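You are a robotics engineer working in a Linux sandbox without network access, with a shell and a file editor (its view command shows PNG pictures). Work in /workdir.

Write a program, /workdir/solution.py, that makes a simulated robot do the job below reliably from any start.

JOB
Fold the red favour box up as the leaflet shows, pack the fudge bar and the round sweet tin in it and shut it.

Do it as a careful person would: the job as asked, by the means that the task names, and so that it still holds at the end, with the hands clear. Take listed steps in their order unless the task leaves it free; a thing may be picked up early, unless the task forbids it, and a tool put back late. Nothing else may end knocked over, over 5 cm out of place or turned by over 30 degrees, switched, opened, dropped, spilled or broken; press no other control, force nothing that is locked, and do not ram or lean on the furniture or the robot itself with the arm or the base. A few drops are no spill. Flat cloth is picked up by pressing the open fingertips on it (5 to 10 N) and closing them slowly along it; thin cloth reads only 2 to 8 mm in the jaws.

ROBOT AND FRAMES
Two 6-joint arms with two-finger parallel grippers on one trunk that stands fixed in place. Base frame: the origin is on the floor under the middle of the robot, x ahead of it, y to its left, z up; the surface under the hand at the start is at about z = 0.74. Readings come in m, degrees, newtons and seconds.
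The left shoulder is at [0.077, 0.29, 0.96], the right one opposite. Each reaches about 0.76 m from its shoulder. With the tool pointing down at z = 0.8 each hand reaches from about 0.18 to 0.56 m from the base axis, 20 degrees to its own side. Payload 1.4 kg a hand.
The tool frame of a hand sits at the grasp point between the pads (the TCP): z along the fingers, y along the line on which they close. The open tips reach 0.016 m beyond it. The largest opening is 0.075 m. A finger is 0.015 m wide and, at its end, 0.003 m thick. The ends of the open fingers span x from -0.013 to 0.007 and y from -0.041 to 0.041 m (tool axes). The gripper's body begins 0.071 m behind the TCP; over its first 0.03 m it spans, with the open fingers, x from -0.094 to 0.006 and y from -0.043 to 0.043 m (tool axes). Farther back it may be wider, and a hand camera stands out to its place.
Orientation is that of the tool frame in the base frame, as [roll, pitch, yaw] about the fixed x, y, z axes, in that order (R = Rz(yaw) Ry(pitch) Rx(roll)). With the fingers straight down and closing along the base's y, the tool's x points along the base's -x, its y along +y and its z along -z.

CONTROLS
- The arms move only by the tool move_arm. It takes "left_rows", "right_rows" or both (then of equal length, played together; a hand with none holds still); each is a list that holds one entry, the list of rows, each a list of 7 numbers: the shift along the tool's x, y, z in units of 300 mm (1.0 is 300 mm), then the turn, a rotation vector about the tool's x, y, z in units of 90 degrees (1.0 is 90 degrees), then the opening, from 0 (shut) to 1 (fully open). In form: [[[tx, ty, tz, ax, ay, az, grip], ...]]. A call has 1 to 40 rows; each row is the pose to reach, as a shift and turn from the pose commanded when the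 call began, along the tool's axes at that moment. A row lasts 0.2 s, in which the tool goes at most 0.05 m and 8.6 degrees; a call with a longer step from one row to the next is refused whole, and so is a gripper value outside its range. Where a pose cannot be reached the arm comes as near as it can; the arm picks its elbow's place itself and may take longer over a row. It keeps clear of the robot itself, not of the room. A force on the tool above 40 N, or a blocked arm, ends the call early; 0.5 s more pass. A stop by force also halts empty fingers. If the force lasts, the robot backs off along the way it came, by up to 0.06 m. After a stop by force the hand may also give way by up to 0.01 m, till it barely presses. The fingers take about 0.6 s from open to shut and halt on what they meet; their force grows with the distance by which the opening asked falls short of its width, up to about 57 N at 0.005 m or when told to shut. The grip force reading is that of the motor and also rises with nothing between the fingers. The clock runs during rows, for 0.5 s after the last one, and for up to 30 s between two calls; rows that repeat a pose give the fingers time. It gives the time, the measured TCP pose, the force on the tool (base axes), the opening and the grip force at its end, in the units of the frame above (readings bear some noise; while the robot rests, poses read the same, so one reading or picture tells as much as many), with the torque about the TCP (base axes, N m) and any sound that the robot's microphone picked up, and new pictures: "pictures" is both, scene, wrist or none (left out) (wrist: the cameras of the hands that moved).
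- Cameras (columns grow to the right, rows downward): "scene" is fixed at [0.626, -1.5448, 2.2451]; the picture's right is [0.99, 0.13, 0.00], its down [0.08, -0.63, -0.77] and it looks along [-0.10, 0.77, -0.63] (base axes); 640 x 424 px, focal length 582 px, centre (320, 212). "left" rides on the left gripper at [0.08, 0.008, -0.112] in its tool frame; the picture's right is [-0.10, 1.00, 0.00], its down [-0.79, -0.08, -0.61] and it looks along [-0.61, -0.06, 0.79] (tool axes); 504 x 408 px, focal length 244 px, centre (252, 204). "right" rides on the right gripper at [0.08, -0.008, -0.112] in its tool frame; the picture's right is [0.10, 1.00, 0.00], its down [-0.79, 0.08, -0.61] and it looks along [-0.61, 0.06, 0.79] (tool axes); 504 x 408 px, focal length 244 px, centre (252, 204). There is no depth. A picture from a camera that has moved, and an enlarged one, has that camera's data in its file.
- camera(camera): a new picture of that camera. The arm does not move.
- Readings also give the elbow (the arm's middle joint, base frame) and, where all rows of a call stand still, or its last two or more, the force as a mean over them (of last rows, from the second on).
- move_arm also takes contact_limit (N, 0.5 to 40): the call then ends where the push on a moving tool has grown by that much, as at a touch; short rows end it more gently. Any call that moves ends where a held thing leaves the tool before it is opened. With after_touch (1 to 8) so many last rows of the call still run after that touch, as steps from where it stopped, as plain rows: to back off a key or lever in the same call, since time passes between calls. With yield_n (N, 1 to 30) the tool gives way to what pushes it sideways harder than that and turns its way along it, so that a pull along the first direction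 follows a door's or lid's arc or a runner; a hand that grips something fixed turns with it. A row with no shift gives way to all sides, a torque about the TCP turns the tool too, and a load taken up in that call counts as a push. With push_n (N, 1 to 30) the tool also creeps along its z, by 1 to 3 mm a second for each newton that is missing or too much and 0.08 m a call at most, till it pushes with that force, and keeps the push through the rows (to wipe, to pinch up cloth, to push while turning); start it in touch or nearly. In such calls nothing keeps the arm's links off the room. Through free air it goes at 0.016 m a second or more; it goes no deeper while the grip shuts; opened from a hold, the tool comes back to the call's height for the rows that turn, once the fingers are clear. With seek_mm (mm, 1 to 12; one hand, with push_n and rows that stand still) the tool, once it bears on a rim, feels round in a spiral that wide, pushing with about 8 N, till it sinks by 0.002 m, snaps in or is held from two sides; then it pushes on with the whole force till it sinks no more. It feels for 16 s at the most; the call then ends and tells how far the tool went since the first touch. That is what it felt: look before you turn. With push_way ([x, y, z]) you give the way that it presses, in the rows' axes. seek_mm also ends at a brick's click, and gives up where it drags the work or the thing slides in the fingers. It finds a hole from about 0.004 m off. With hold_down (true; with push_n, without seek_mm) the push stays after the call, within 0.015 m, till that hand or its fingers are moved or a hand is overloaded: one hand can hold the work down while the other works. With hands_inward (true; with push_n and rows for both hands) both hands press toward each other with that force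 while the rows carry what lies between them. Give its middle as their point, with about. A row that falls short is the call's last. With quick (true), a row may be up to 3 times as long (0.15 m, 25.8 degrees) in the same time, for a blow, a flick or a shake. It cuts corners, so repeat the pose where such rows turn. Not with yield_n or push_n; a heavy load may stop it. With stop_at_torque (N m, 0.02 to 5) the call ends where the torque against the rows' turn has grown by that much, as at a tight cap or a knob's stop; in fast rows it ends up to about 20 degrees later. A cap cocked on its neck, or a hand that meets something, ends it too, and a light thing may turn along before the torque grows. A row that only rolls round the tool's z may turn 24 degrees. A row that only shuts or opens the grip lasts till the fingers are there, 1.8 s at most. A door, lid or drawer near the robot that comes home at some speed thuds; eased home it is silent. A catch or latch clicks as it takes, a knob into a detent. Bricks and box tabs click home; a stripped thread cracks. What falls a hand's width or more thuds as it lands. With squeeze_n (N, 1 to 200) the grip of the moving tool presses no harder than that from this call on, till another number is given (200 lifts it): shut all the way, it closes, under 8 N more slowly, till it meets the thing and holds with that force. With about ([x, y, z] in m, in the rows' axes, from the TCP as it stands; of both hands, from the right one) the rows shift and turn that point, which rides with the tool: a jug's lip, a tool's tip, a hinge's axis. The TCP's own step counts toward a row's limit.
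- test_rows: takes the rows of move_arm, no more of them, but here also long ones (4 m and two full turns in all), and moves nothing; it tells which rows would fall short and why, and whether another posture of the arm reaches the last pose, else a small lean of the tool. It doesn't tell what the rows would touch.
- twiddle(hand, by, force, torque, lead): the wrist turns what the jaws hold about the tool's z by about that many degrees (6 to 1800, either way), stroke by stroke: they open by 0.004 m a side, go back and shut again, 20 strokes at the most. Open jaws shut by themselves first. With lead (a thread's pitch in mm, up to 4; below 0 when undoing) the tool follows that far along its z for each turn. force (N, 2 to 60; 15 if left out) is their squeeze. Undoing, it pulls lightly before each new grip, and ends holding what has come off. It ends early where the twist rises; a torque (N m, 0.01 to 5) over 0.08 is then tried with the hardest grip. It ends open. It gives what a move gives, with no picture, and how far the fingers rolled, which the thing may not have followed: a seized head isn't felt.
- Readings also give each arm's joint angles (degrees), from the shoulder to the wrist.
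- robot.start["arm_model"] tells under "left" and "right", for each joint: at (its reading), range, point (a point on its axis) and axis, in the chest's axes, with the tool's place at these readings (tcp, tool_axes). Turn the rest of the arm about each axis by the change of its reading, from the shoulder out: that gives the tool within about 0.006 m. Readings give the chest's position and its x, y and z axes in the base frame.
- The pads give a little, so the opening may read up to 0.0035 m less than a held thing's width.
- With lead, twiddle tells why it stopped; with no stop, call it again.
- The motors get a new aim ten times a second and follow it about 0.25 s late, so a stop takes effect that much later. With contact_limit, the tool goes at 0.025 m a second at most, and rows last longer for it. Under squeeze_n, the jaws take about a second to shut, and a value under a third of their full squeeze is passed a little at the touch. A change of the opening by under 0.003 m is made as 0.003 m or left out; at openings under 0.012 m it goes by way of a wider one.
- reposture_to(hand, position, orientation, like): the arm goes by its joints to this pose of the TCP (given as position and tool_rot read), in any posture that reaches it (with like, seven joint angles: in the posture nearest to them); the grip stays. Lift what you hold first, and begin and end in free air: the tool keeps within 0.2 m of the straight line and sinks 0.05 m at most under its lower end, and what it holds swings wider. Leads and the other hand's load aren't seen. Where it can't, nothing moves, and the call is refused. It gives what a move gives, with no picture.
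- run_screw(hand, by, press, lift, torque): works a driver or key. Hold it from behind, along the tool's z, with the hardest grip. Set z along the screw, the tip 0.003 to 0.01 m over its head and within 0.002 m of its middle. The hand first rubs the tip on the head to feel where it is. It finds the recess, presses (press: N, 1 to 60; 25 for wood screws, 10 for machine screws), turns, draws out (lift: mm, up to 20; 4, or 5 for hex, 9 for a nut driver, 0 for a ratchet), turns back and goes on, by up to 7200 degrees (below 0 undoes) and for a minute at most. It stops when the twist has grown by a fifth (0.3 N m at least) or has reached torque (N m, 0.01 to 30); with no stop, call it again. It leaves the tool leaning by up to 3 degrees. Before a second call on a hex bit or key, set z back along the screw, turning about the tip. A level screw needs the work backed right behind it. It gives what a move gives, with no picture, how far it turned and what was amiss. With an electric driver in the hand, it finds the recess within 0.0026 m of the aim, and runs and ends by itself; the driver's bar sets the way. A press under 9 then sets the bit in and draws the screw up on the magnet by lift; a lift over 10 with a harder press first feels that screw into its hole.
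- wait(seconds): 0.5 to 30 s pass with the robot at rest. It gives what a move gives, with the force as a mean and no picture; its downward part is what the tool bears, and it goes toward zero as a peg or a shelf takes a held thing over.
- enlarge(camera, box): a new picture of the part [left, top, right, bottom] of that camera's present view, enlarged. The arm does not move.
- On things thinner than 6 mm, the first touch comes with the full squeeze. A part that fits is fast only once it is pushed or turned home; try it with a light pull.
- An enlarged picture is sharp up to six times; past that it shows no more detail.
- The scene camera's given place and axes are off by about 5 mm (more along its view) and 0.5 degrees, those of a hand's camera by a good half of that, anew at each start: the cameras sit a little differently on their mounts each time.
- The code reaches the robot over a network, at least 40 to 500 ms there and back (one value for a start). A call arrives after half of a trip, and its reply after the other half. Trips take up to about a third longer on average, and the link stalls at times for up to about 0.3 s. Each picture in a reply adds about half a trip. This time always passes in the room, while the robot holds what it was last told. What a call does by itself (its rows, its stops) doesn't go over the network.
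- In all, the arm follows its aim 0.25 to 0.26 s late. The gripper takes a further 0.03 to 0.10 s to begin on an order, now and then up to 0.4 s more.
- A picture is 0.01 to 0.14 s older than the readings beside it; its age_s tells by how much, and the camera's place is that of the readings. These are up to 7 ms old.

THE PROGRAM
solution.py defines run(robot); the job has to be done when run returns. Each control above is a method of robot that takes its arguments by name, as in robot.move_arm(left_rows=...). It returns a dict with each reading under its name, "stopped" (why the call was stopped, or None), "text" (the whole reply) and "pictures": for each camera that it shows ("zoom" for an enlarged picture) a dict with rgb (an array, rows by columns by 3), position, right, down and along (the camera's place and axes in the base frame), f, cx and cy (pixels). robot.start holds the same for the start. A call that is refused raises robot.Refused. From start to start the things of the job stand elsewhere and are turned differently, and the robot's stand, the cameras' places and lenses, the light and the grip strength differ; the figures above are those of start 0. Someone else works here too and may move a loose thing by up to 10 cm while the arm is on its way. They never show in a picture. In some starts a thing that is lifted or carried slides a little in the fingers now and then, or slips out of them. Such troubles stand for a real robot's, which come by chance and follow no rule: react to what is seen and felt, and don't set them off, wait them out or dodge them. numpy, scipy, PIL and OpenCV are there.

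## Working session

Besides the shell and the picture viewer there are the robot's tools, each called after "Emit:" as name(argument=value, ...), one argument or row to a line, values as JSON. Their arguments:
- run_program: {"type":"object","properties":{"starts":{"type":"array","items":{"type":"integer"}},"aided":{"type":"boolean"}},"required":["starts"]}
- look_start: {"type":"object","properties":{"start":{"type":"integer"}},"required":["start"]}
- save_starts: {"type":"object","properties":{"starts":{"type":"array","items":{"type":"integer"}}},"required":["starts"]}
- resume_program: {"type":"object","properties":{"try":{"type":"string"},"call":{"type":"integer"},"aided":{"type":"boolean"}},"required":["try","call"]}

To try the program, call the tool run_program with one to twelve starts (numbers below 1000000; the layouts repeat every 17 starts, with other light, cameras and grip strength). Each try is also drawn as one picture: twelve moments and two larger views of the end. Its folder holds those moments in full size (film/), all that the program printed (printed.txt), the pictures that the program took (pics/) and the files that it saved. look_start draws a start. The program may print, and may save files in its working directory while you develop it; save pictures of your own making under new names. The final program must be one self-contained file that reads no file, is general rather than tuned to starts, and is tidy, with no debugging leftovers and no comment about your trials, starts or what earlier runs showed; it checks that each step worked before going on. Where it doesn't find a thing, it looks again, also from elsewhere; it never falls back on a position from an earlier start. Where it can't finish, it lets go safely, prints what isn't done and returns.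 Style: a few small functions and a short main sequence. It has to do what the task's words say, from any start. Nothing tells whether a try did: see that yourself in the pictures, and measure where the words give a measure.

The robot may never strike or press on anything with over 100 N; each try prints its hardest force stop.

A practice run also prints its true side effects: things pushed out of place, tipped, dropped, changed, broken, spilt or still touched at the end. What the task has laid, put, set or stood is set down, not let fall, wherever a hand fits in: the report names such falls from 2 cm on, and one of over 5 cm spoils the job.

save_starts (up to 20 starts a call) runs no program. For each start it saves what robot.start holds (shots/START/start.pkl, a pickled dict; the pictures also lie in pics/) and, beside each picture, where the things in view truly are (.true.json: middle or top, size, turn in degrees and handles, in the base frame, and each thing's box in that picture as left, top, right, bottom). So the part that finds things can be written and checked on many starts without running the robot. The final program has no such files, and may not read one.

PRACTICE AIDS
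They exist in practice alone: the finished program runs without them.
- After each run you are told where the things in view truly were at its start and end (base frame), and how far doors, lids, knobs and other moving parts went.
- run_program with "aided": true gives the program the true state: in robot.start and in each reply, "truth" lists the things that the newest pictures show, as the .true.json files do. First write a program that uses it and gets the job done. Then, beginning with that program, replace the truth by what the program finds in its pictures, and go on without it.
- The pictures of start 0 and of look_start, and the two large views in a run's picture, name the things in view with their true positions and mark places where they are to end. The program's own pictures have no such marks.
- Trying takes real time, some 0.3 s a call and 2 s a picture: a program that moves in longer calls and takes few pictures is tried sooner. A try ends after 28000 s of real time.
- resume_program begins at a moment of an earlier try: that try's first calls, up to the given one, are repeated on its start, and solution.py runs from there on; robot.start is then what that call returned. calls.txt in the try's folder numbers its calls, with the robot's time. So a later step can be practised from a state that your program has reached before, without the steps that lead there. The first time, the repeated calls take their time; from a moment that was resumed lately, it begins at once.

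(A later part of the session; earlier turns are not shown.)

Emit:
run_program(
  starts=[4],
  aided=true,
)

```text
start 4: the program ran to its end; ended at 2 s after 8 calls; force stops 0; side effects: none; picture: runs/002_start4/film.png
truly, at the start (base frame, m): red favour box middle [0.262, 0.148, 0.741], turned -34.0 degrees; fudge bar middle [0.612, -0.092, 0.758], turned -109.0 degrees; red favour box inside top [0.265, 0.151, 0.743], turned -34.0 degrees; round sweet tin middle [0.708, -0.133, 0.759], turned -113.0 degrees; red favour box back wall middle [0.318, 0.23, 0.741], turned to -0.0 degrees (shut 90.0, open 0.0); red favour box front wall middle [0.207, 0.066, 0.741], turned to 0.0 degrees (shut 90.0, open 0.0); red favour box right outer wall middle [0.379, 0.068, 0.741], turned to 0.0 degrees (shut 90.0, open 0.0); red favour box right back ear middle [0.429, 0.153, 0.741], turned to 0.0 degrees (shut 90.0, open 0.0); red favour box left outer wall middle [0.146, 0.227, 0.741], turned to 0.0 degrees (shut 90.0, open 0.0); red favour box left back ear middle [0.206, 0.305, 0.741], turned to 0.0 degrees (shut 90.0, open 0.0); red favour box lid middle [0.373, 0.31, 0.741], turned to -0.0 degrees (shut 90.0, open 0.0); red favour box right wall top middle [0.409, 0.048, 0.741], turned to 0.0 degrees (shut 90.0, open 0.0); red favour box right front ear middle [0.319, -0.009, 0.741], turned to -0.0 degrees (shut 90.0, open 0.0); red favour box left wall top middle [0.116, 0.247, 0.741], turned to 0.0 degrees (shut 90.0, open 0.0); red favour box left front ear middle [0.096, 0.143, 0.741], turned to -0.0 degrees (shut 90.0, open 0.0); red favour box right lid wing middle [0.474, 0.243, 0.741], turned to 0.0 degrees (shut 90.0, open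 0.0)
truly, at the end (base frame, m): red favour box middle [0.262, 0.148, 0.741], turned -34.0 degrees; fudge bar middle [0.612, -0.092, 0.758], turned -109.0 degrees; red favour box inside top [0.265, 0.151, 0.743], turned -34.0 degrees; round sweet tin middle [0.708, -0.133, 0.759], turned -113.0 degrees; red favour box back wall middle [0.318, 0.23, 0.741], turned to -0.0 degrees (shut 90.0, open 0.0); red favour box front wall middle [0.207, 0.066, 0.741], turned to 0.0 degrees (shut 90.0, open 0.0); red favour box right outer wall middle [0.379, 0.068, 0.741], turned to 0.0 degrees (shut 90.0, open 0.0); red favour box right back ear middle [0.429, 0.153, 0.741], turned to 0.0 degrees (shut 90.0, open 0.0); red favour box left outer wall middle [0.146, 0.227, 0.741], turned to 0.0 degrees (shut 90.0, open 0.0); red favour box left back ear middle [0.206, 0.305, 0.741], turned to 0.0 degrees (shut 90.0, open 0.0); red favour box lid middle [0.373, 0.31, 0.741], turned to -0.0 degrees (shut 90.0, open 0.0); red favour box right wall top middle [0.409, 0.048, 0.741], turned to 0.0 degrees (shut 90.0, open 0.0); red favour box right front ear middle [0.319, -0.009, 0.741], turned to -0.0 degrees (shut 90.0, open 0.0); red favour box left wall top middle [0.116, 0.247, 0.741], turned to 0.0 degrees (shut 90.0, open 0.0); red favour box left front ear middle [0.096, 0.143, 0.741], turned to -0.0 degrees (shut 90.0, open 0.0); red favour box right lid wing middle [0.474, 0.243, 0.741], turned to 0.0 degrees (shut 90.0, open 0.0)
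truly, parts that move: red favour box back wall turns from 90 (shut) to 0 (open) degrees: -0 at the start, -0 to -0 on the way, -0 at the end; red favour box front wall turns from 90 (shut) to 0 (open) degrees: 0 at the start, 0 to 0 on the way, 0 at the end; red favour box right outer wall turns from 90 (shut) to 0 (open) degrees: 0 at the start, 0 to 0 on the way, 0 at the end; red favour box right back ear turns from 90 (shut) to 0 (open) degrees: 0 at the start, 0 to 0 on the way, 0 at the end; red favour box left outer wall turns from 90 (shut) to 0 (open) degrees: 0 at the start, 0 to 0 on the way, 0 at the end; red favour box left back ear turns from 90 (shut) to 0 (open) degrees: 0 at the start, 0 to 0 on the way, 0 at the end; red favour box lid turns from 90 (shut) to 0 (open) degrees: -0 at the start, -0 to -0 on the way, -0 at the end; red favour box right wall top turns from 90 (shut) to 0 (open) degrees: 0 at the start, 0 to 0 on the way, 0 at the end
, "pivot": [0.232, 0.289, 0.741], "now": 0.0, "shut_open": [90.0, 0.0]}, {"name": "red favour box lid", "centre": [0.373, 0.31, 0.741], "moves": "turns", "axis": [0.83, -0.56, 0.0], "pivot": [0.337, 0.257, 0.741], "now": -0.0, "shut_open": [90.0, 0.0]}, {"name": "red favour box right wall top", "centre": [0.409, 0.048, 0.741], "moves": "turns", "axis": [-0.56, -0.83, 0.0], "pivot": [0.406, 0.05, 0.741], "now": 0.0, "shut_open": [90.0, 0.0]}, {"name": "red favour box right front ear", "centre": [0.319, -0.009, 0.741], "handles": [[0.341, -0.019, 0.741]], "moves": "turns", "axis": [-0.56, -0.83, 0.0], "pivot": [0.293, 0.006, 0.741], "now": -0.0, "shut_open": [90.0, 0.0]}, {"name": "red favour box left wall top", "centre": [0.116, 0.247, 0.741], "moves": "turns", "axis": [0.56, 0.83, 0.0], "pivot": [0.119, 0.245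, 0.741], "now": 0.0, "shut_open": [90.0, 0.0]}, {"name": "red favour box left front ear", "centre": [0.096, 0.143, 0.741], "handles": [[0.078, 0.16, 0.741]], "moves": "turns", "axis": [0.56, 0.83, 0.0], "pivot": [0.12, 0.125, 0.741], "now": -0.0, "shut_open": [90.0, 0.0]}, {"name": "red favour box right lid wing", "centre": [0.474, 0.243, 0.741], "handles": [[0.502, 0.241, 0.741]], "moves": "turns", "axis": [-0.56, -0.83, 0.0], "pivot": [0.452, 0.254, 0.741], "now": 0.0, "shut_open": [90.0, 0.0]}]
dict_keys(['stopped', 'text', '2.65 times; it has an f, cx and cy of its own', 'truth', 'pictures']) 2.65 times; it has an f, cx and cy of its own
dict_keys(['stopped', 'text', '7.07 times; it has an f, cx and cy of its own', 'truth', 'pictures']) 7.07 times; it has an f, cx and cy of its own
dict_keys(['stopped', 'text', '7.07 times; it has an f, cx and cy of its own', 'truth', 'pictures']) 7.07 times; it has an f, cx and cy of its own
dict_keys(['stopped', 'text', '5.30 times; it has an f, cx and cy of its own', 'truth', 'pictures']) 5.30 times; it has an f, cx and cy of its own
dict_keys(['stopped', 'text', '4.46 times; it has an f, cx and cy of its own', 'truth', 'pictures']) 4.46 times; it has an f, cx and cy of its own
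dict_keys(['stopped', 'text', '2.46 times; it has an f, cx and cy of its own', 'truth', 'pictures']) 2.46 times; it has an f, cx and cy of its own
dict_keys(['stopped', 'text', '3.37 times; it has an f, cx and cy of its own', 'truth', 'pictures']) 3.37 times; it has an f, cx and cy of its own
dict_keys(['stopped', 'text', '1.77 times; it has an f, cx and cy of its own', 'truth', 'pictures']) 1.77 times; it has an f, cx and cy of its own
```

```bash
cd /workdir; ls -R runs; cat runs/002_start4/calls.txt; python3 -c "
from PIL import Image
W=Image.new('RGB',(640*3,430*3))
for i in range(8):
    W.paste(Image.open(f'runs/002_start4/z{i}.png'),(640*(i%3),430*(i//3)))
W.save('pics/z.png')
"
```

```text
runs:
002_start4

runs/002_start4:
calls.txt
film
film.png
pics
printed.txt
solution.py
z0.png
z1.png
z2.png
z3.png
z4.png
z5.png
z6.png
z7.png

runs/002_start4/film:
00_0s.png
01_0s.png
02_0s.png
03_0s.png
04_0s.png
05_0s.png
06_2s.png
07_2s.png
08_2s.png
09_2s.png
10_2s.png
11_2s.png

runs/002_start4/pics:
000_left.json
000_left.png
000_right.json
000_right.png
000_scene.json
000_scene.png
001_zoom.json
001_zoom.png
002_zoom.json
002_zoom.png
003_zoom.json
003_zoom.png
004_zoom.json
004_zoom.png
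005_zoom.json
005_zoom.png
006_zoom.json
006_zoom.png
007_zoom.json
007_zoom.png
008_zoom.json
008_zoom.png
1 0.1 s enlarge
2 0.3 s enlarge
3 0.5 s enlarge
4 0.7 s enlarge
5 1.0 s enlarge
6 1.2 s enlarge
7 1.4 s enlarge
8 1.7 s enlarge
```

View /workdir/pics/z.png

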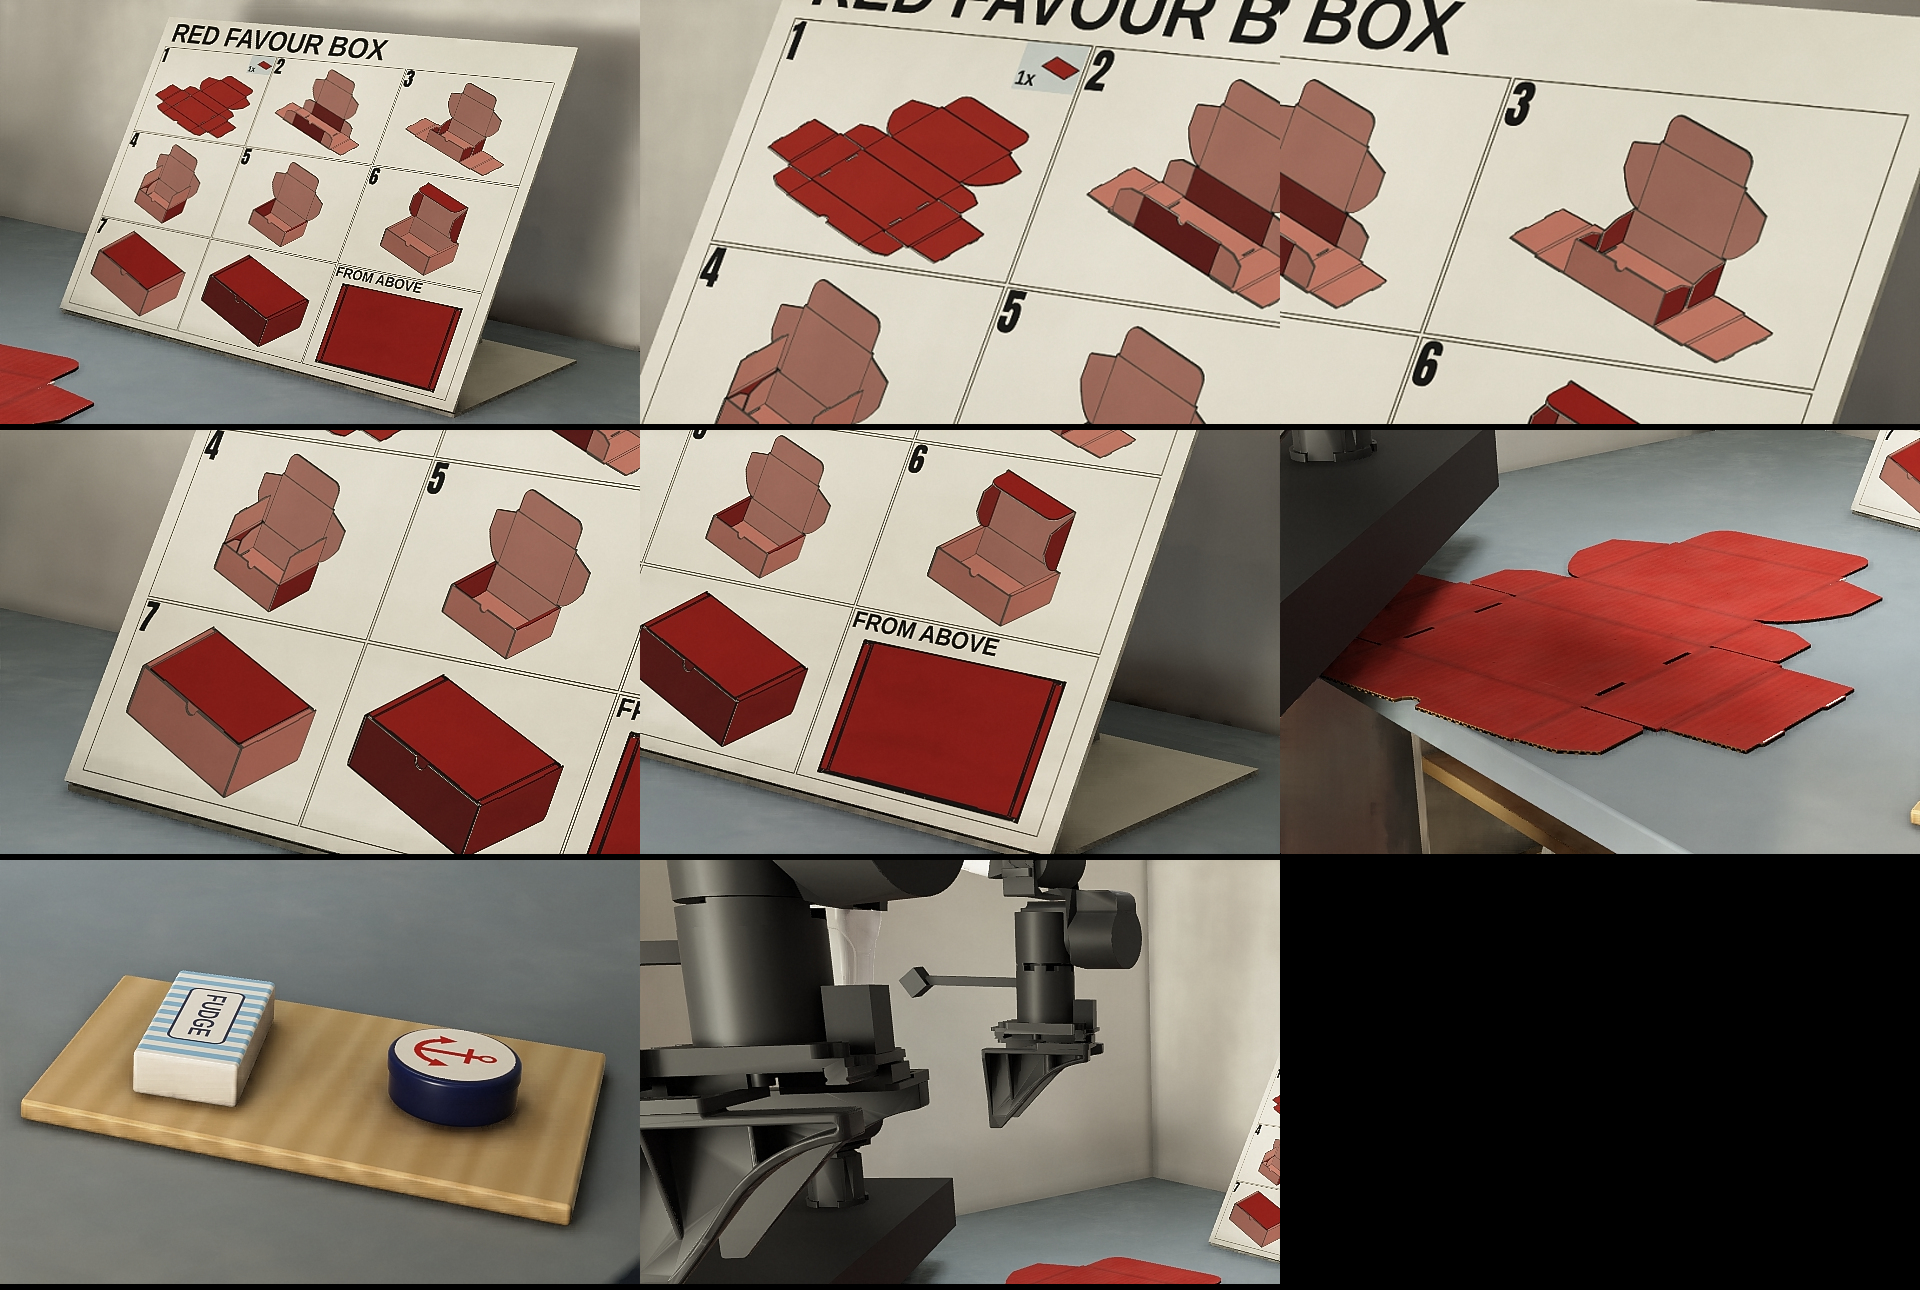

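```bash
cd /workdir; mkdir -p dev; cat > dev/util.py <<'E'
import numpy as np, cv2, pickle, json, glob, os
from PIL import Image
def start(s): return pickle.load(open(f'/workdir/shots/{s}/start.pkl','rb'))
def truth(s):
    o={}
    for c in ['scene','left','right']:
        for x in json.load(open(f'/workdir/shots/{s}/pics/000_{c}.true.json'))['things']: o[x['name']]=x
    return o
def loadpic(p):
    d=json.load(open(p.replace('.png','.json')))
    d={k:(np.array(v) if isinstance(v,list) else v) for k,v in d.items()}
    d['rgb']=np.array(Image.open(p).convert('RGB')); return d
def proj(p,X):
    d=np.asarray(X,float)-p['position']; z=d@p['along']
    return np.stack([p['cx']+p['f']*(d@p['right'])/z,p['cy']+p['f']*(d@p['down'])/z],-1)
def montage(ims,cols,path,scale=1):
    ims=[Image.open(i) if isinstance(i,str) else (Image.fromarray(i) if isinstance(i,np.ndarray) else i) for i in ims]
    w=max(i.width for i in ims);h=max(i.height for i in ims)
    W=Image.new('RGB',(w*cols,h*((len(ims)+cols-1)//cols)))
    for k,i in enumerate(ims): W.paste(i,(w*(k%cols),h*(k//cols)))
    if scale!=1: W=W.resize((int(W.width*scale),int(W.height*scale)),Image.LANCZOS)
    W.save(path)
E
cat > dev/lay.py <<'E'
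from util import *
ims=[]
for s in range(17):
    p=start(s)['pictures']['scene']
    xs=np.arange(1.05,-0.15,-0.004); ys=np.arange(0.85,-0.7,-0.004)
    X,Y=np.meshgrid(xs,ys,indexing='ij')
    uv=proj(p,np.stack([X,Y,0*X+0.74],-1)).astype(np.float32)
    im=cv2.remap(p['rgb'],uv[...,0],uv[...,1],cv2.INTER_LINEAR)
    px=lambda x,y:(int((0.85-y)/0.004),int((1.05-x)/0.004))
    for q in [(0,0),(0.06,0.3),(0.06,-0.3)]: cv2.circle(im,px(*q),4,(0,255,0),-1)
    for x in [0.2,0.3,0.4,0.5,0.6]: cv2.circle(im,px(x,0),2,(255,255,0),-1)
    cv2.putText(im,str(s),(5,20),0,0.7,(0,255,255),2)
    ims.append(im)
montage(ims,5,'/workdir/pics/lay.png')
acc={}
for s in range(17):
    t=truth(s); b=t['red favour box']; c=np.array(b['centre'][:2])
    l=[k for k in t if k.endswith('outer wall') or k.endswith('lid') or k.endswith('inner wall') or k.endswith('flap')]
    an=[]
    for k in l:
        d=np.array(t[k]['centre'][:2])-c
        a=np.arctan2(d[1],d[0])-(0 if 'right' in k else np.pi if 'left' in k else np.pi/2)
        an.append(np.exp(1j*a)*(d@d))
    a=np.angle(sum(an)); R=np.array([[np.cos(a),-np.sin(a)],[np.sin(a),np.cos(a)]])
    for k,x in t.items():
        if 'moves' in x: acc.setdefault(k,[]).append(np.r_[(np.array(x['centre'][:2])-c)@R,(np.array(x['pivot'][:2])-c)@R,(np.array(x.get('handles',[c])[0][:2])-c)@R]*1000)
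for k,v in sorted(acc.items()): print(k,len(v),np.mean(v,0).round(1))
E
cd dev; python3 lay.py
```

```text
left small pail handle 4 [ 797.5 -347.8  802.9 -387.1  793.3 -318.6]
red favour box back wall 14 [ 0.  99.2  0.2 66.7  0.   0. ]
red favour box front wall 17 [  0.1 -98.8   0.2 -66.4   0.    0. ]
red favour box left back ear 13 [-134.9   97.8 -104.9   99.8 -159.2   93.8]
red favour box left front ear 14 [-134.8  -97.8 -104.8  -99.7 -159.3  -93.9]
red favour box left inner wall 6 [-2.122e+02  1.000e-01 -1.802e+02  2.000e-01 -2.364e+02  3.000e-01]
red favour box left lid wing 3 [-121.1  197.5  -97.   194.7 -144.9  211.8]
red favour box left outer wall 17 [-141.     0.  -108.2    0.     0.     0. ]
red favour box left wall top 11 [-1.768e+02  1.000e-01 -1.731e+02 -1.000e-01  0.000e+00  0.000e+00]
red favour box lid 11 [-0.000e+00  1.965e+02  1.000e-01  1.315e+02  0.000e+00  0.000e+00]
red favour box right back ear 12 [134.9  97.9 105.   99.7 159.5  93.7]
red favour box right front ear 14 [135.1 -97.6 105.  -99.7 159.5 -93.7]
red favour box right inner wall 8 [2.123e+02 0.000e+00 1.802e+02 3.000e-01 2.363e+02 2.000e-01]
red favour box right lid wing 5 [121.1 197.7  96.9 194.9 145.1 212.1]
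red favour box right outer wall 16 [ 1.410e+02 -0.000e+00  1.083e+02  1.000e-01  0.000e+00  0.000e+00]
red favour box right wall top 13 [177.    0.  173.3   0.    0.    0. ]
red favour box tuck flap 2 [-3.000e-01  2.898e+02 -3.000e-01  2.607e+02  0.000e+00  3.108e+02]
```

View /workdir/pics/lay.png

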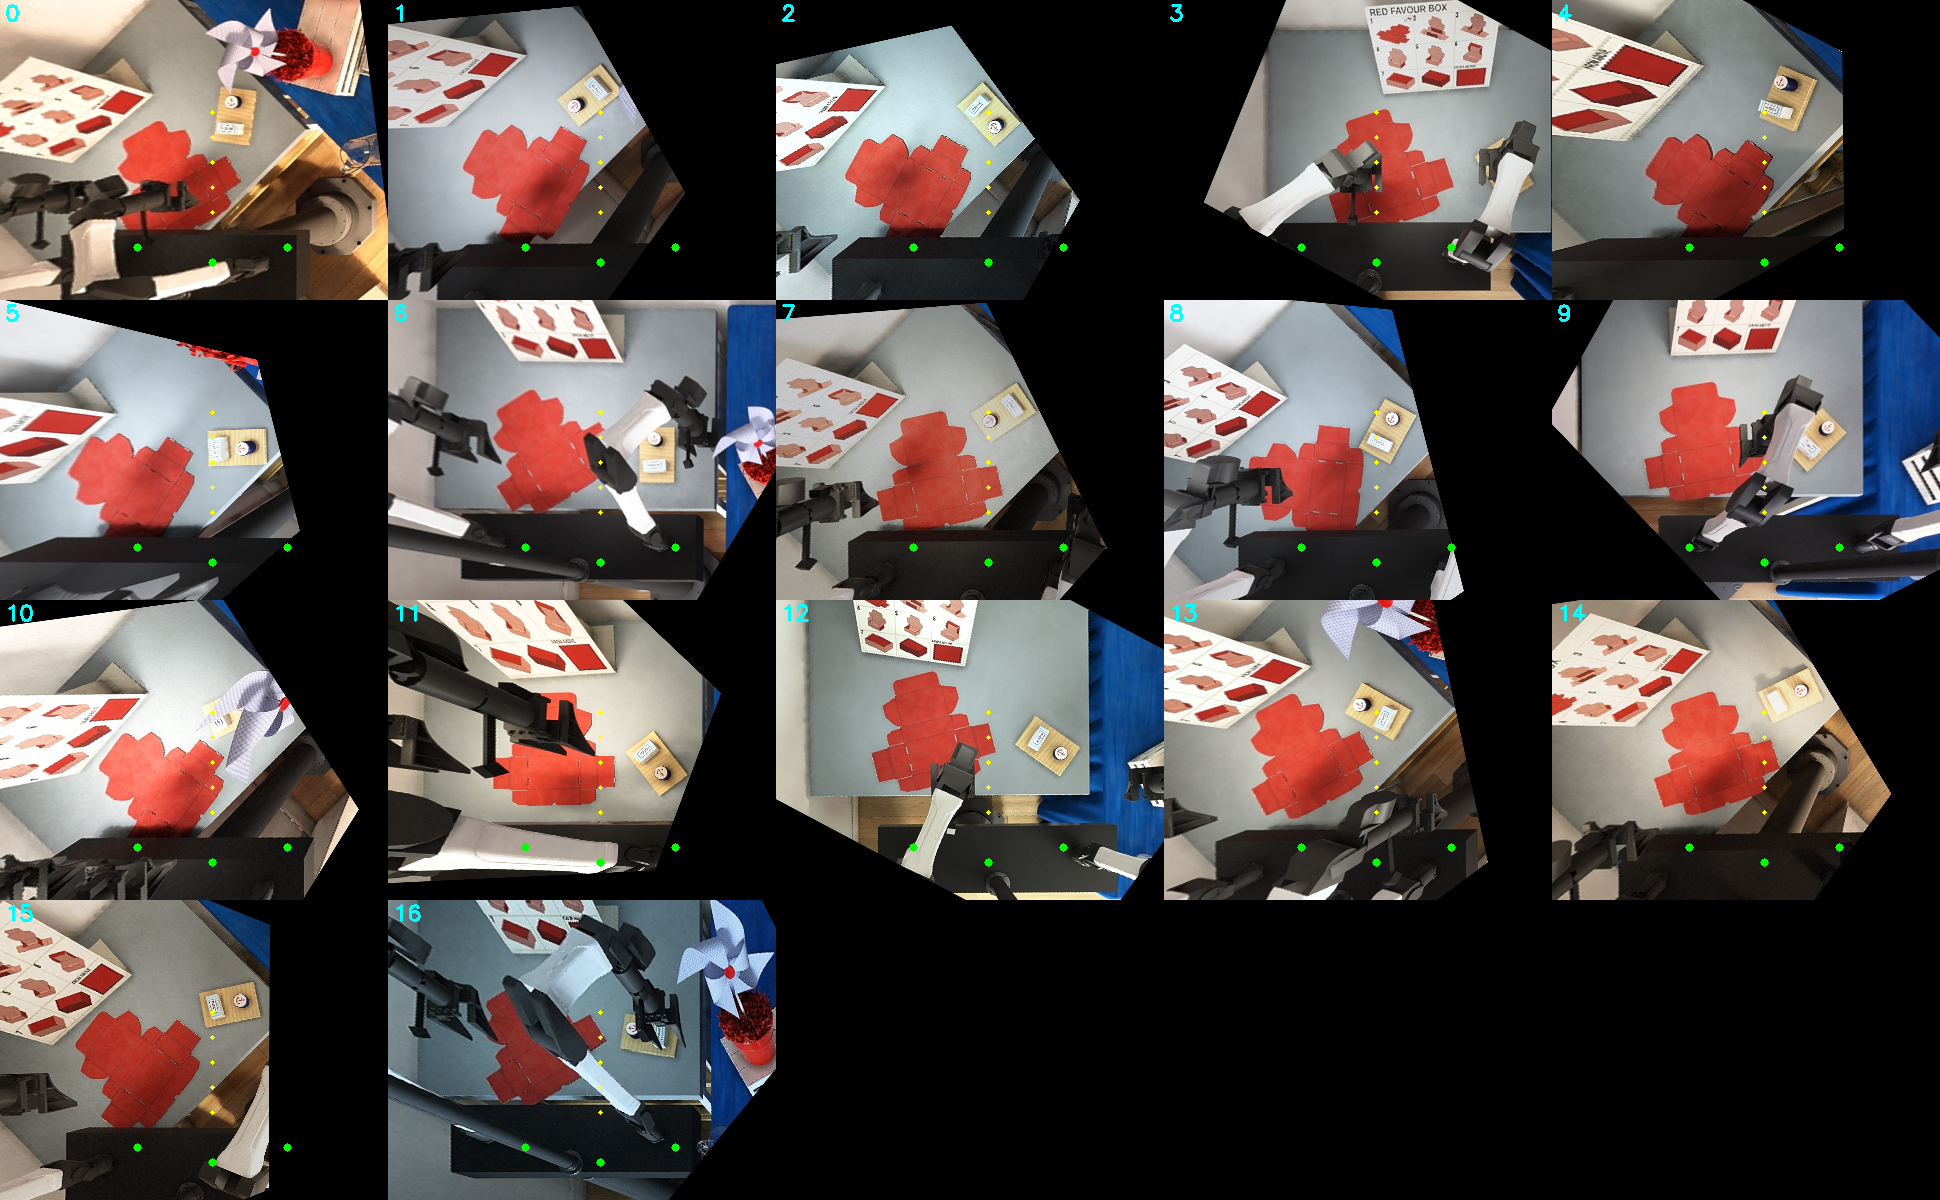

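```bash
cd /workdir; cat > dev/lib0.py <<'E'
import numpy as np, json
from PIL import Image
from scipy.spatial.transform import Rotation as Rot
np.set_printoptions(precision=4,suppress=True,linewidth=200)
def pose(p,R=np.eye(3)):
    T=np.eye(4);T[:3,:3]=R;T[:3,3]=p;return T
def rot(ax,deg): return Rot.from_euler(ax,deg,degrees=True).as_matrix()
inv=np.linalg.inv
def tool(z,x):
    z=np.array(z,float);z/=np.linalg.norm(z);x=np.array(x,float);x-=z*(x@z);x/=np.linalg.norm(x)
    return np.stack([x,np.cross(z,x),z],1)
def diff(A,B):
    return np.r_[(A[:3,3]-B[:3,3])*1000,Rot.from_matrix(A[:3,:3]@B[:3,:3].T).as_rotvec(degrees=True)].round(1)
class Bot:
    def __init__(s,robot):
        s.robot=robot;s.r=robot.start;s.n=0
        s.cmd={h:s.meas(h) for h in('left','right')}
        s.grip={h:min(1,s.r[h+'_gripper_width']/0.075) for h in s.cmd}
        s.T={}
        s.take(robot.start); s.n=0
    def take(s,r):
        s.n+=1
        if 'left_position' in r or 'right_position' in r: s.r={**s.r,**r}
        for x in r.get('truth',[]): s.T[x['name'].replace('red favour box ','')]=x
        s.last=r
        return r
    def meas(s,h): return pose(s.r[h+'_position'],rot('xyz',s.r[h+'_tool_rot']))
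    def box(s):
        b=s.T['red favour box'];return pose([*b['centre'][:2],0.74],rot('z',b['yaw']))
    def angles(s):
        t=s.last.get('truth',[])
        b=s.T['red favour box']
        return f"{b['centre']} {b['yaw']} {b['tilt']} "+' '.join(''.join(w[0] for w in x['name'].split()[3:])+f":{x['now']:.0f}" for x in sorted(t,key=lambda x:x['name']) if 'now' in x)
    def repose(s,h,T):
        s.take(s.robot.reposture_to(hand=h,position=T[:3,3].tolist(),orientation=Rot.from_matrix(T[:3,:3]).as_euler('xyz',degrees=True).tolist()))
        s.cmd[h]=T.copy()
    def path(s,h,Ts,grip=None,step=0.04,**kw):
        P=[];A=s.cmd[h]
        for B in Ts:
            rv=Rot.from_matrix(A[:3,:3].T@B[:3,:3]).as_rotvec()
            n=max(1,int(np.ceil(max(np.linalg.norm(B[:3,3]-A[:3,3])/step,np.degrees(np.linalg.norm(rv))/8))))
            for i in range(1,n+1): P.append(pose(A[:3,3]+(B[:3,3]-A[:3,3])*i/n,A[:3,:3]@Rot.from_rotvec(rv*i/n).as_matrix()))
            A=B
        if grip is not None: s.grip[h]=grip
        for k in range(0,len(P),40):
            I=inv(s.cmd[h]);rows=[]
            for T in P[k:k+40]:
                D=I@T;rows.append([*map(float,D[:3,3]/0.3),*map(float,Rot.from_matrix(D[:3,:3]).as_rotvec(degrees=True)/90),float(s.grip[h])])
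            r=s.take(s.robot.move_arm(**{h+'_rows':[rows]},**kw))
            s.cmd[h]=T
            if r['stopped']:
                print('STOP',r['stopped']); s.cmd[h]=s.meas(h); break
        return r
    def go(s,h,T,**kw): return s.path(h,[T],**kw)
    def show(s,h,tag=''):
        print(s.n,tag,h[0],'pos',s.r[h+'_position'],'m-c',diff(s.meas(h),s.cmd[h]),'F',s.r[h+'_ft_force'],'w',s.r[h+'_gripper_width'],s.angles())
    def zoom(s,X,half,name,cam='scene'):
        p=s.scene if hasattr(s,'scene') else s.robot.start['pictures']['scene']
        d=np.array(X)-p['position'];z=d@p['along'];u=p['cx']+p['f']*(d@p['right'])/z;v=p['cy']+p['f']*(d@p['down'])/z;w=p['f']*half/z
        r=s.take(s.robot.enlarge(camera=cam,box=[int(max(0,u-w*1.5)),int(max(0,v-w)),int(min(640,u+w*1.5)),int(min(424,v+w))]))
        Image.fromarray(r['pictures']['zoom']['rgb']).save(name+'.png')
E
cat > dev/e1.py <<'E'
def run(robot):
    b=Bot(robot);h='right'
    sc=robot.start['pictures']['scene']
    X=sc['position']+0.6*sc['along']+np.array([0,0,0.04])
    print(X)
    a=np.array([*sc['along'][:2],0]); r=sc['right']
    T=pose(X,tool([0,0,-1],-r))
    b.repose(h,T);b.show(h);print(b.last['text'])
    b.zoom(X+[0,0,0.05],0.11,'z0');b.zoom(X+[0,0,0.01],0.036,'z1')
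    b.go(h,pose(X,tool([0,0,-1],-a)));b.show(h);print(b.last['text'])
    b.zoom(X+[0,0,0.05],0.11,'z2');b.zoom(X+[0,0,0.01],0.036,'z3')
    b.go(h,b.cmd[h],grip=0);b.show(h);print(b.last['text'])
    b.zoom(X+[0,0,0.05],0.11,'z4');b.zoom(X+[0,0,0.01],0.036,'z5')
    b.go(h,T,pictures='wrist');b.show(h)
    Image.fromarray(b.last['pictures'][h]['rgb']).save('z8.png')
    b.zoom(X+[0,0,0.05],0.11,'z6')
    Y=np.array([0.38,-0.08,0.80])
    b.go(h,pose(Y,T[:3,:3]));b.show(h)
    for z in [0.78,0.77,0.765,0.76,0.755,0.75,0.745,0.74,0.735,0.73,0.74,0.75,0.76,0.77,0.78]:
        Y[2]=z;b.go(h,pose(Y,T[:3,:3]));b.show(h,z)
        if z==0.745:b.zoom(Y+[0,0,0.02],0.05,'z7')
    Y[2]=0.73;b.go(h,pose(Y,T[:3,:3]),contact_limit=5);b.show(h,z);print(b.last['text'])
    print(robot.test_rows(right_rows=[[[0,0,-0.3,0,0,0,0],[-2,0,0,0,0,0,0]]])['text'])
E
cat dev/lib0.py dev/e1.py > solution.py
```

```text
(no output)
```

Emit:
run_program(
  starts=[5],
  aided=true,
)

```text
start 5: the program crashed; ended at 0 s after 1 calls; force stops 0; side effects: none; picture: runs/003_start5/film.png
truly, at the start (base frame, m): red favour box middle [0.261, 0.248, 0.741], turned -32.0 degrees; fudge bar middle [0.459, -0.063, 0.758], turned -174.0 degrees; red favour box inside top [0.263, 0.252, 0.743], turned -32.0 degrees; round sweet tin middle [0.463, -0.168, 0.759], turned -178.0 degrees; red favour box back wall middle [0.313, 0.333, 0.741], turned to -0.0 degrees (shut 90.0, open 0.0); red favour box right outer wall middle [0.381, 0.174, 0.741], turned to 0.0 degrees (shut 90.0, open 0.0); red favour box right back ear middle [0.427, 0.26, 0.741], turned to 0.0 degrees (shut 90.0, open 0.0); red favour box front wall middle [0.209, 0.164, 0.741], turned to 0.0 degrees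 (shut 90.0, open 0.0); red favour box right wall top middle [0.411, 0.155, 0.741], turned to 0.0 degrees (shut 90.0, open 0.0); red favour box right front ear middle [0.324, 0.094, 0.741], turned to -0.0 degrees (shut 90.0, open 0.0); red favour box right inner wall middle [0.441, 0.136, 0.741], turned to 0.0 degrees (shut 90.0, open 0.0); red favour box lid middle [0.364, 0.415, 0.741], turned to 0.0 degrees (shut 90.0, open 0.0); red favour box left outer wall middle [0.141, 0.323, 0.741], turned to 0.0 degrees (shut 90.0, open 0.0); red favour box left back ear middle [0.198, 0.402, 0.741], turned to 0.0 degrees (shut 90.0, open 0.0); red favour box right lid wing middle [0.468, 0.352, 0.741], turned to 0.0 degrees (shut 90.0, open 0.0); water jug middle [0.425, -0.665, 0.865], turned 135.0 degrees
truly, at the end (base frame, m): red favour box middle [0.261, 0.248, 0.741], turned -32.0 degrees; fudge bar middle [0.459, -0.063, 0.758], turned -174.0 degrees; red favour box inside top [0.263, 0.252, 0.743], turned -32.0 degrees; round sweet tin middle [0.463, -0.168, 0.759], turned -178.0 degrees; red favour box back wall middle [0.313, 0.333, 0.741], turned to -0.0 degrees (shut 90.0, open 0.0); red favour box right outer wall middle [0.381, 0.174, 0.741], turned to 0.0 degrees (shut 90.0, open 0.0); red favour box right back ear middle [0.427, 0.26, 0.741], turned to 0.0 degrees (shut 90.0, open 0.0); red favour box front wall middle [0.209, 0.164, 0.741], turned to 0.0 degrees (shut 90.0, open 0.0); red favour box right wall top middle [0.411, 0.155, 0.741], turned to 0.0 degrees (shut 90.0, open 0.0); red favour box right front ear middle [0.324, 0.094, 0.741], turned to -0.0 degrees (shut 90.0, open 0.0); red favour box right inner wall middle [0.441, 0.136, 0.741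], turned to 0.0 degrees (shut 90.0, open 0.0); red favour box lid middle [0.364, 0.415, 0.741], turned to 0.0 degrees (shut 90.0, open 0.0); red favour box left outer wall middle [0.141, 0.323, 0.741], turned to 0.0 degrees (shut 90.0, open 0.0); red favour box left back ear middle [0.198, 0.402, 0.741], turned to 0.0 degrees (shut 90.0, open 0.0); red favour box right lid wing middle [0.468, 0.352, 0.741], turned to 0.0 degrees (shut 90.0, open 0.0); water jug middle [0.425, -0.665, 0.865], turned 135.0 degrees
truly, parts that move: red favour box back wall turns from 90 (shut) to 0 (open) degrees: -0 at the start, -0 to -0 on the way, -0 at the end; red favour box right outer wall turns from 90 (shut) to 0 (open) degrees: 0 at the start, 0 to 0 on the way, 0 at the end; red favour box right back ear turns from 90 (shut) to 0 (open) degrees: 0 at the start, 0 to 0 on the way, 0 at the end; red favour box front wall turns from 90 (shut) to 0 (open) degrees: 0 at the start, 0 to 0 on the way, 0 at the end; red favour box right wall top turns from 90 (shut) to 0 (open) degrees: 0 at the start, 0 to 0 on the way, 0 at the end; red favour box right front ear turns from 90 (shut) to 0 (open) degrees: -0 at the start, -0 to -0 on the way, -0 at the end; red favour box right inner wall turns from 90 (shut) to 0 (open) degrees: 0 at the start, 0 to 0 on the way, 0 at the end; red favour box lid turns from 90 (shut) to 0 (open) degrees: 0 at the start, 0 to 0 on the way, 0 at the end
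[ 0.4623 -0.2247  1.0133]
Traceback (most recent call last):
  File "solution.py", line 69, in run
    b.repose(h,T);b.show(h);print(b.last['text'])
    ~~~~~~~~^^^^^
  File "solution.py", line 35, in repose
    s.take(s.robot.reposture_to(hand=h,position=T[:3,3].tolist(),orientation=Rot.from_matrix(T[:3,:3]).as_euler('xyz',degrees=True).tolist()))
           ~~~~~~~~~~~~~~~~~~~~^^^^^^^^^^^^^^^^^^^^^^^^^^^^^^^^^^^^^^^^^^^^^^^^^^^^^^^^^^^^^^^^^^^^^^^^^^^^^^^^^^^^^^^^^^^^^^^^^^^^^^^^^^^^^^
Refused: it found no way there; nothing moved
```

```bash
cd /workdir; cat > dev/last.sh <<'E'
#!/bin/bash
# print last run's output and make a montage of its z*.png
d=$(ls -d /workdir/runs/* | sort -V | tail -1); echo $d
[ -z "$Q" ] && cut -c1-${W:-260} $d/printed.txt
cd /workdir/dev; python3 -c "
from util import *
import re
f=sorted(glob.glob('$d/z*.png'),key=lambda s:[int(x) for x in re.findall(r'\d+',os.path.basename(s))])
if f: montage(f,${1:-3},'/workdir/pics/z.png',${2:-1})
"
E
chmod +x dev/last.sh; W=160 dev/last.sh
```

```text
/workdir/runs/003_start5
[ 0.4623 -0.2247  1.0133]
Traceback (most recent call last):
  File "solution.py", line 69, in run
    b.repose(h,T);b.show(h);print(b.last['text'])
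    ~~~~~~~~^^^^^
  File "solution.py", line 35, in repose
    s.take(s.robot.reposture_to(hand=h,position=T[:3,3].tolist(),orientation=Rot.from_matrix(T[:3,:3]).as_euler('xyz',degrees=True).tolist()))
           ~~~~~~~~~~~~~~~~~~~~^^^^^^^^^^^^^^^^^^^^^^^^^^^^^^^^^^^^^^^^^^^^^^^^^^^^^^^^^^^^^^^^^^^^^^^^^^^^^^^^^^^^^^^^^^^^^^^^^^^^^^^^^^^^^^
Refused: it found no way there; nothing moved
```

View /workdir/pics/z.png

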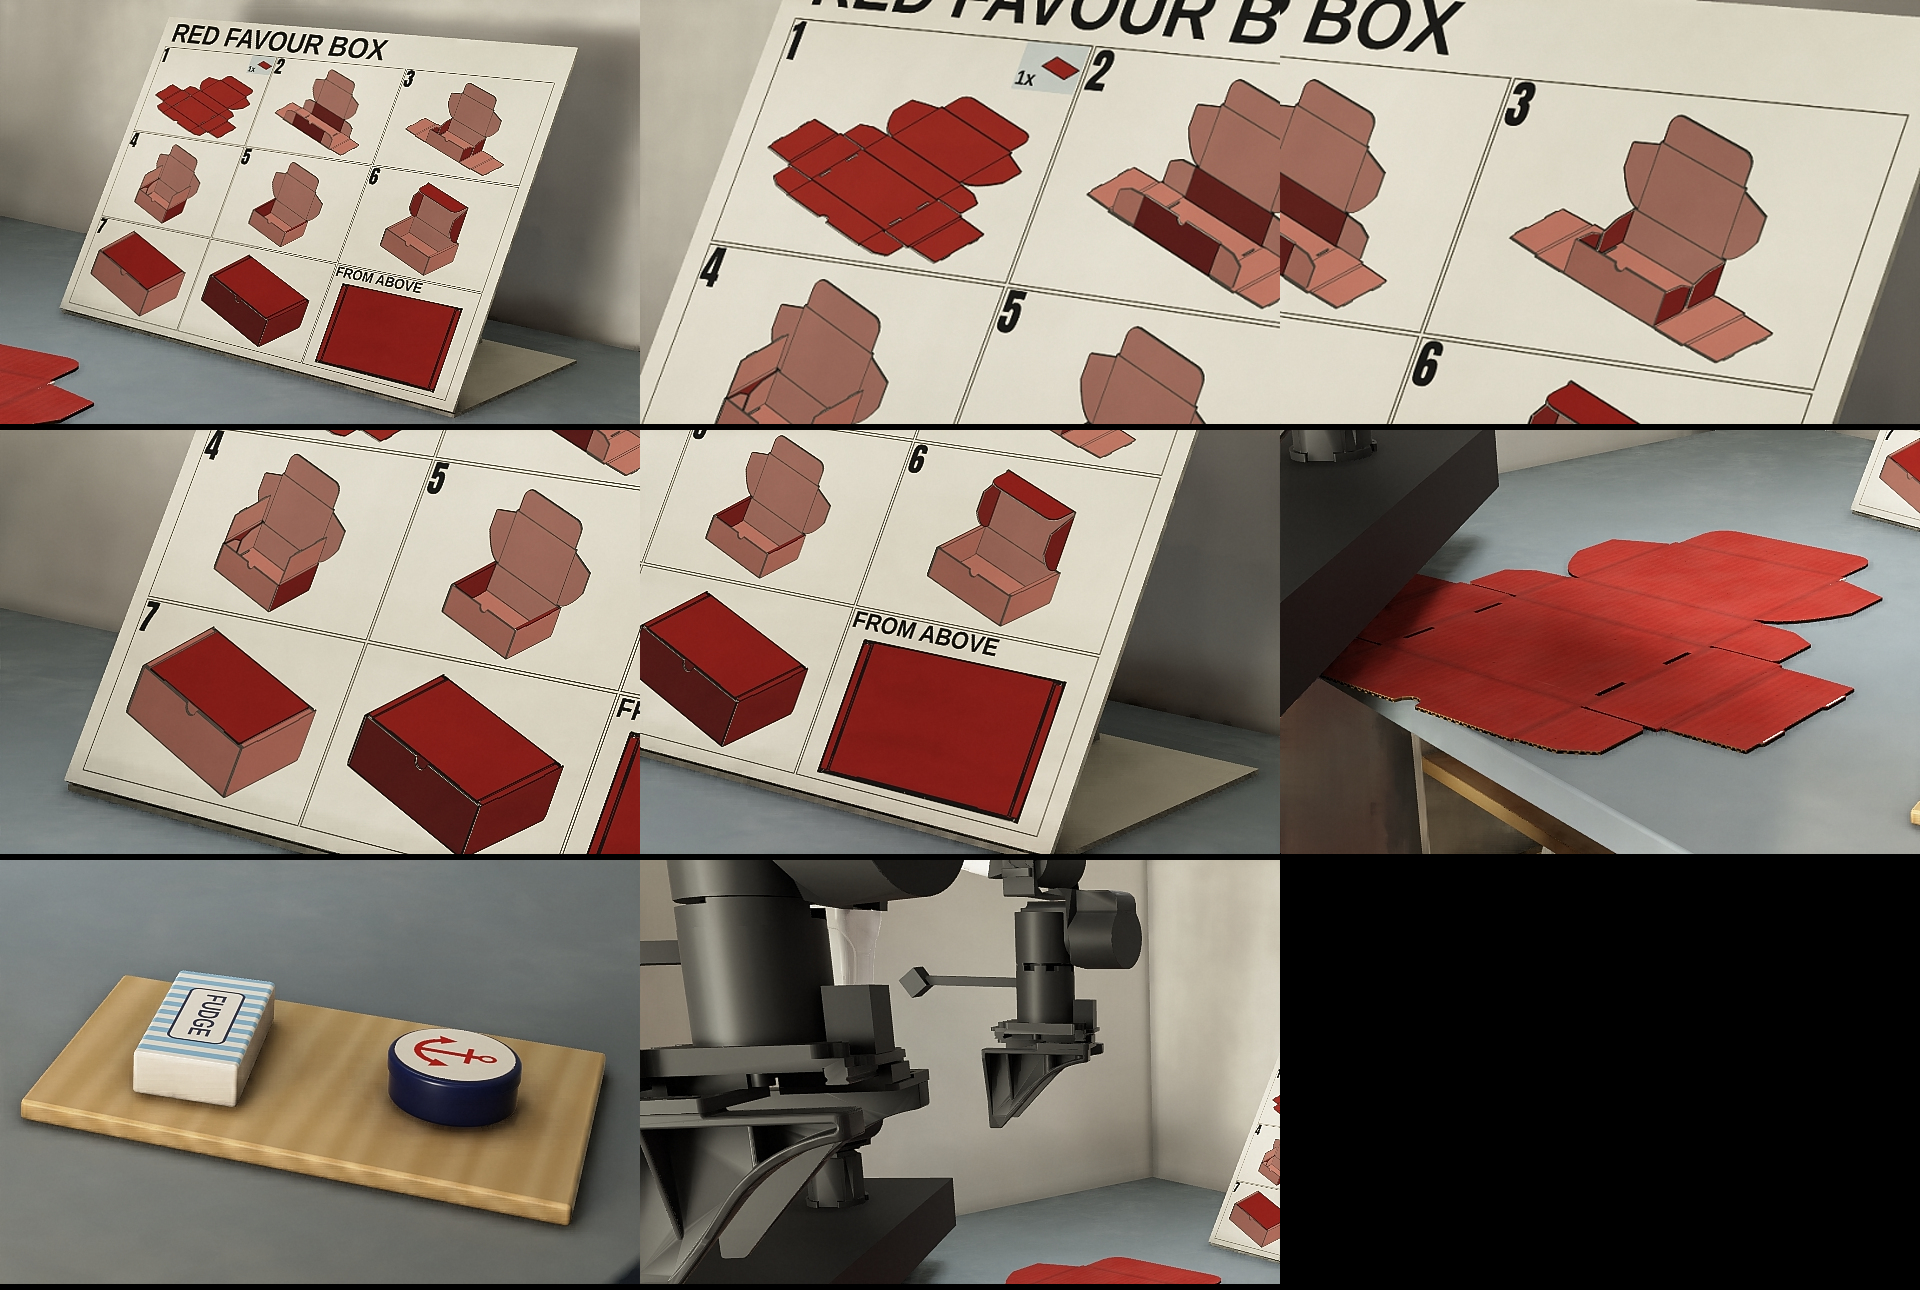

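```bash
cd /workdir/dev; cat > kin.py <<'E'
from util import *
from scipy.spatial.transform import Rotation as Rot
np.set_printoptions(precision=4,suppress=True,linewidth=200)
for s in [0,5,9]:
  for h in ['left','right']:
    m=start(s)['arm_model'][h]
    q=np.array([0,0,0,90,90,90,0.]);T=np.eye(4);o=[]
    for i in range(7):
        p=np.array(m['point'][i]);o.append((T@[*p,1])[:3])
        R=Rot.from_rotvec(np.array(m['axis'][i])*(q[i]-m['at'][i]),degrees=True).as_matrix()
        D=np.eye(4);D[:3,:3]=R;D[:3,3]=p-R@p;T=T@D
    print(s,h,*[o[i] for i in (0,1,3,4,5,6)],(T@[*m['tcp'],1])[:3],np.diag(T[:3,:3]@np.array(m['tool_axes']).T))
E
python3 kin.py; cd ..; sed -i "s/0.6\*sc\['along'\]+np.array(\[0,0,0.04\])/0.62*sc['along']+np.array([0,0,-0.07])/" dev/e1.py; cat dev/lib0.py dev/e1.py > solution.py
```

```text
0 left [ 0.06    0.3    -0.0409] [ 0.08  0.3  -0.  ] [0.08  0.3   0.264] [0.325 0.3   0.324] [0.3645 0.3    0.25  ] [0.325  0.3    0.2147] [0.281  0.3    0.0837] [-1.  1. -1.]
0 right [ 0.06   -0.3    -0.0409] [ 0.08 -0.3   0.  ] [ 0.08  -0.3    0.264] [ 0.325  -0.3     0.3239] [ 0.3645 -0.3     0.25  ] [ 0.325  -0.3     0.2146] [ 0.281  -0.3     0.0836] [-1.  1. -1.]
5 left [ 0.06    0.3    -0.0409] [0.08 0.3  0.  ] [0.08   0.2999 0.264 ] [0.325  0.2999 0.324 ] [0.3645 0.3    0.25  ] [0.325  0.2999 0.2147] [0.281  0.2999 0.0837] [-1.  1. -1.]
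5 right [ 0.06   -0.3    -0.0409] [ 0.08 -0.3   0.  ] [ 0.08  -0.3    0.264] [ 0.325 -0.3    0.324] [ 0.3645 -0.3     0.2499] [ 0.325  -0.3     0.2147] [ 0.281  -0.3     0.0837] [-1.  1. -1.]
9 left [ 0.06    0.3    -0.0409] [ 0.08  0.3  -0.  ] [0.08  0.3   0.264] [0.325 0.3   0.324] [0.3645 0.3001 0.25  ] [0.325  0.3    0.2147] [0.281  0.3    0.0837] [-1.  1. -1.]
9 right [ 0.06   -0.3    -0.0409] [ 0.08   -0.2999 -0.    ] [ 0.08  -0.3    0.264] [ 0.325 -0.3    0.324] [ 0.3645 -0.3001  0.25  ] [ 0.325  -0.3     0.2147] [ 0.281  -0.3     0.0837] [-1.  1. -1.]
```

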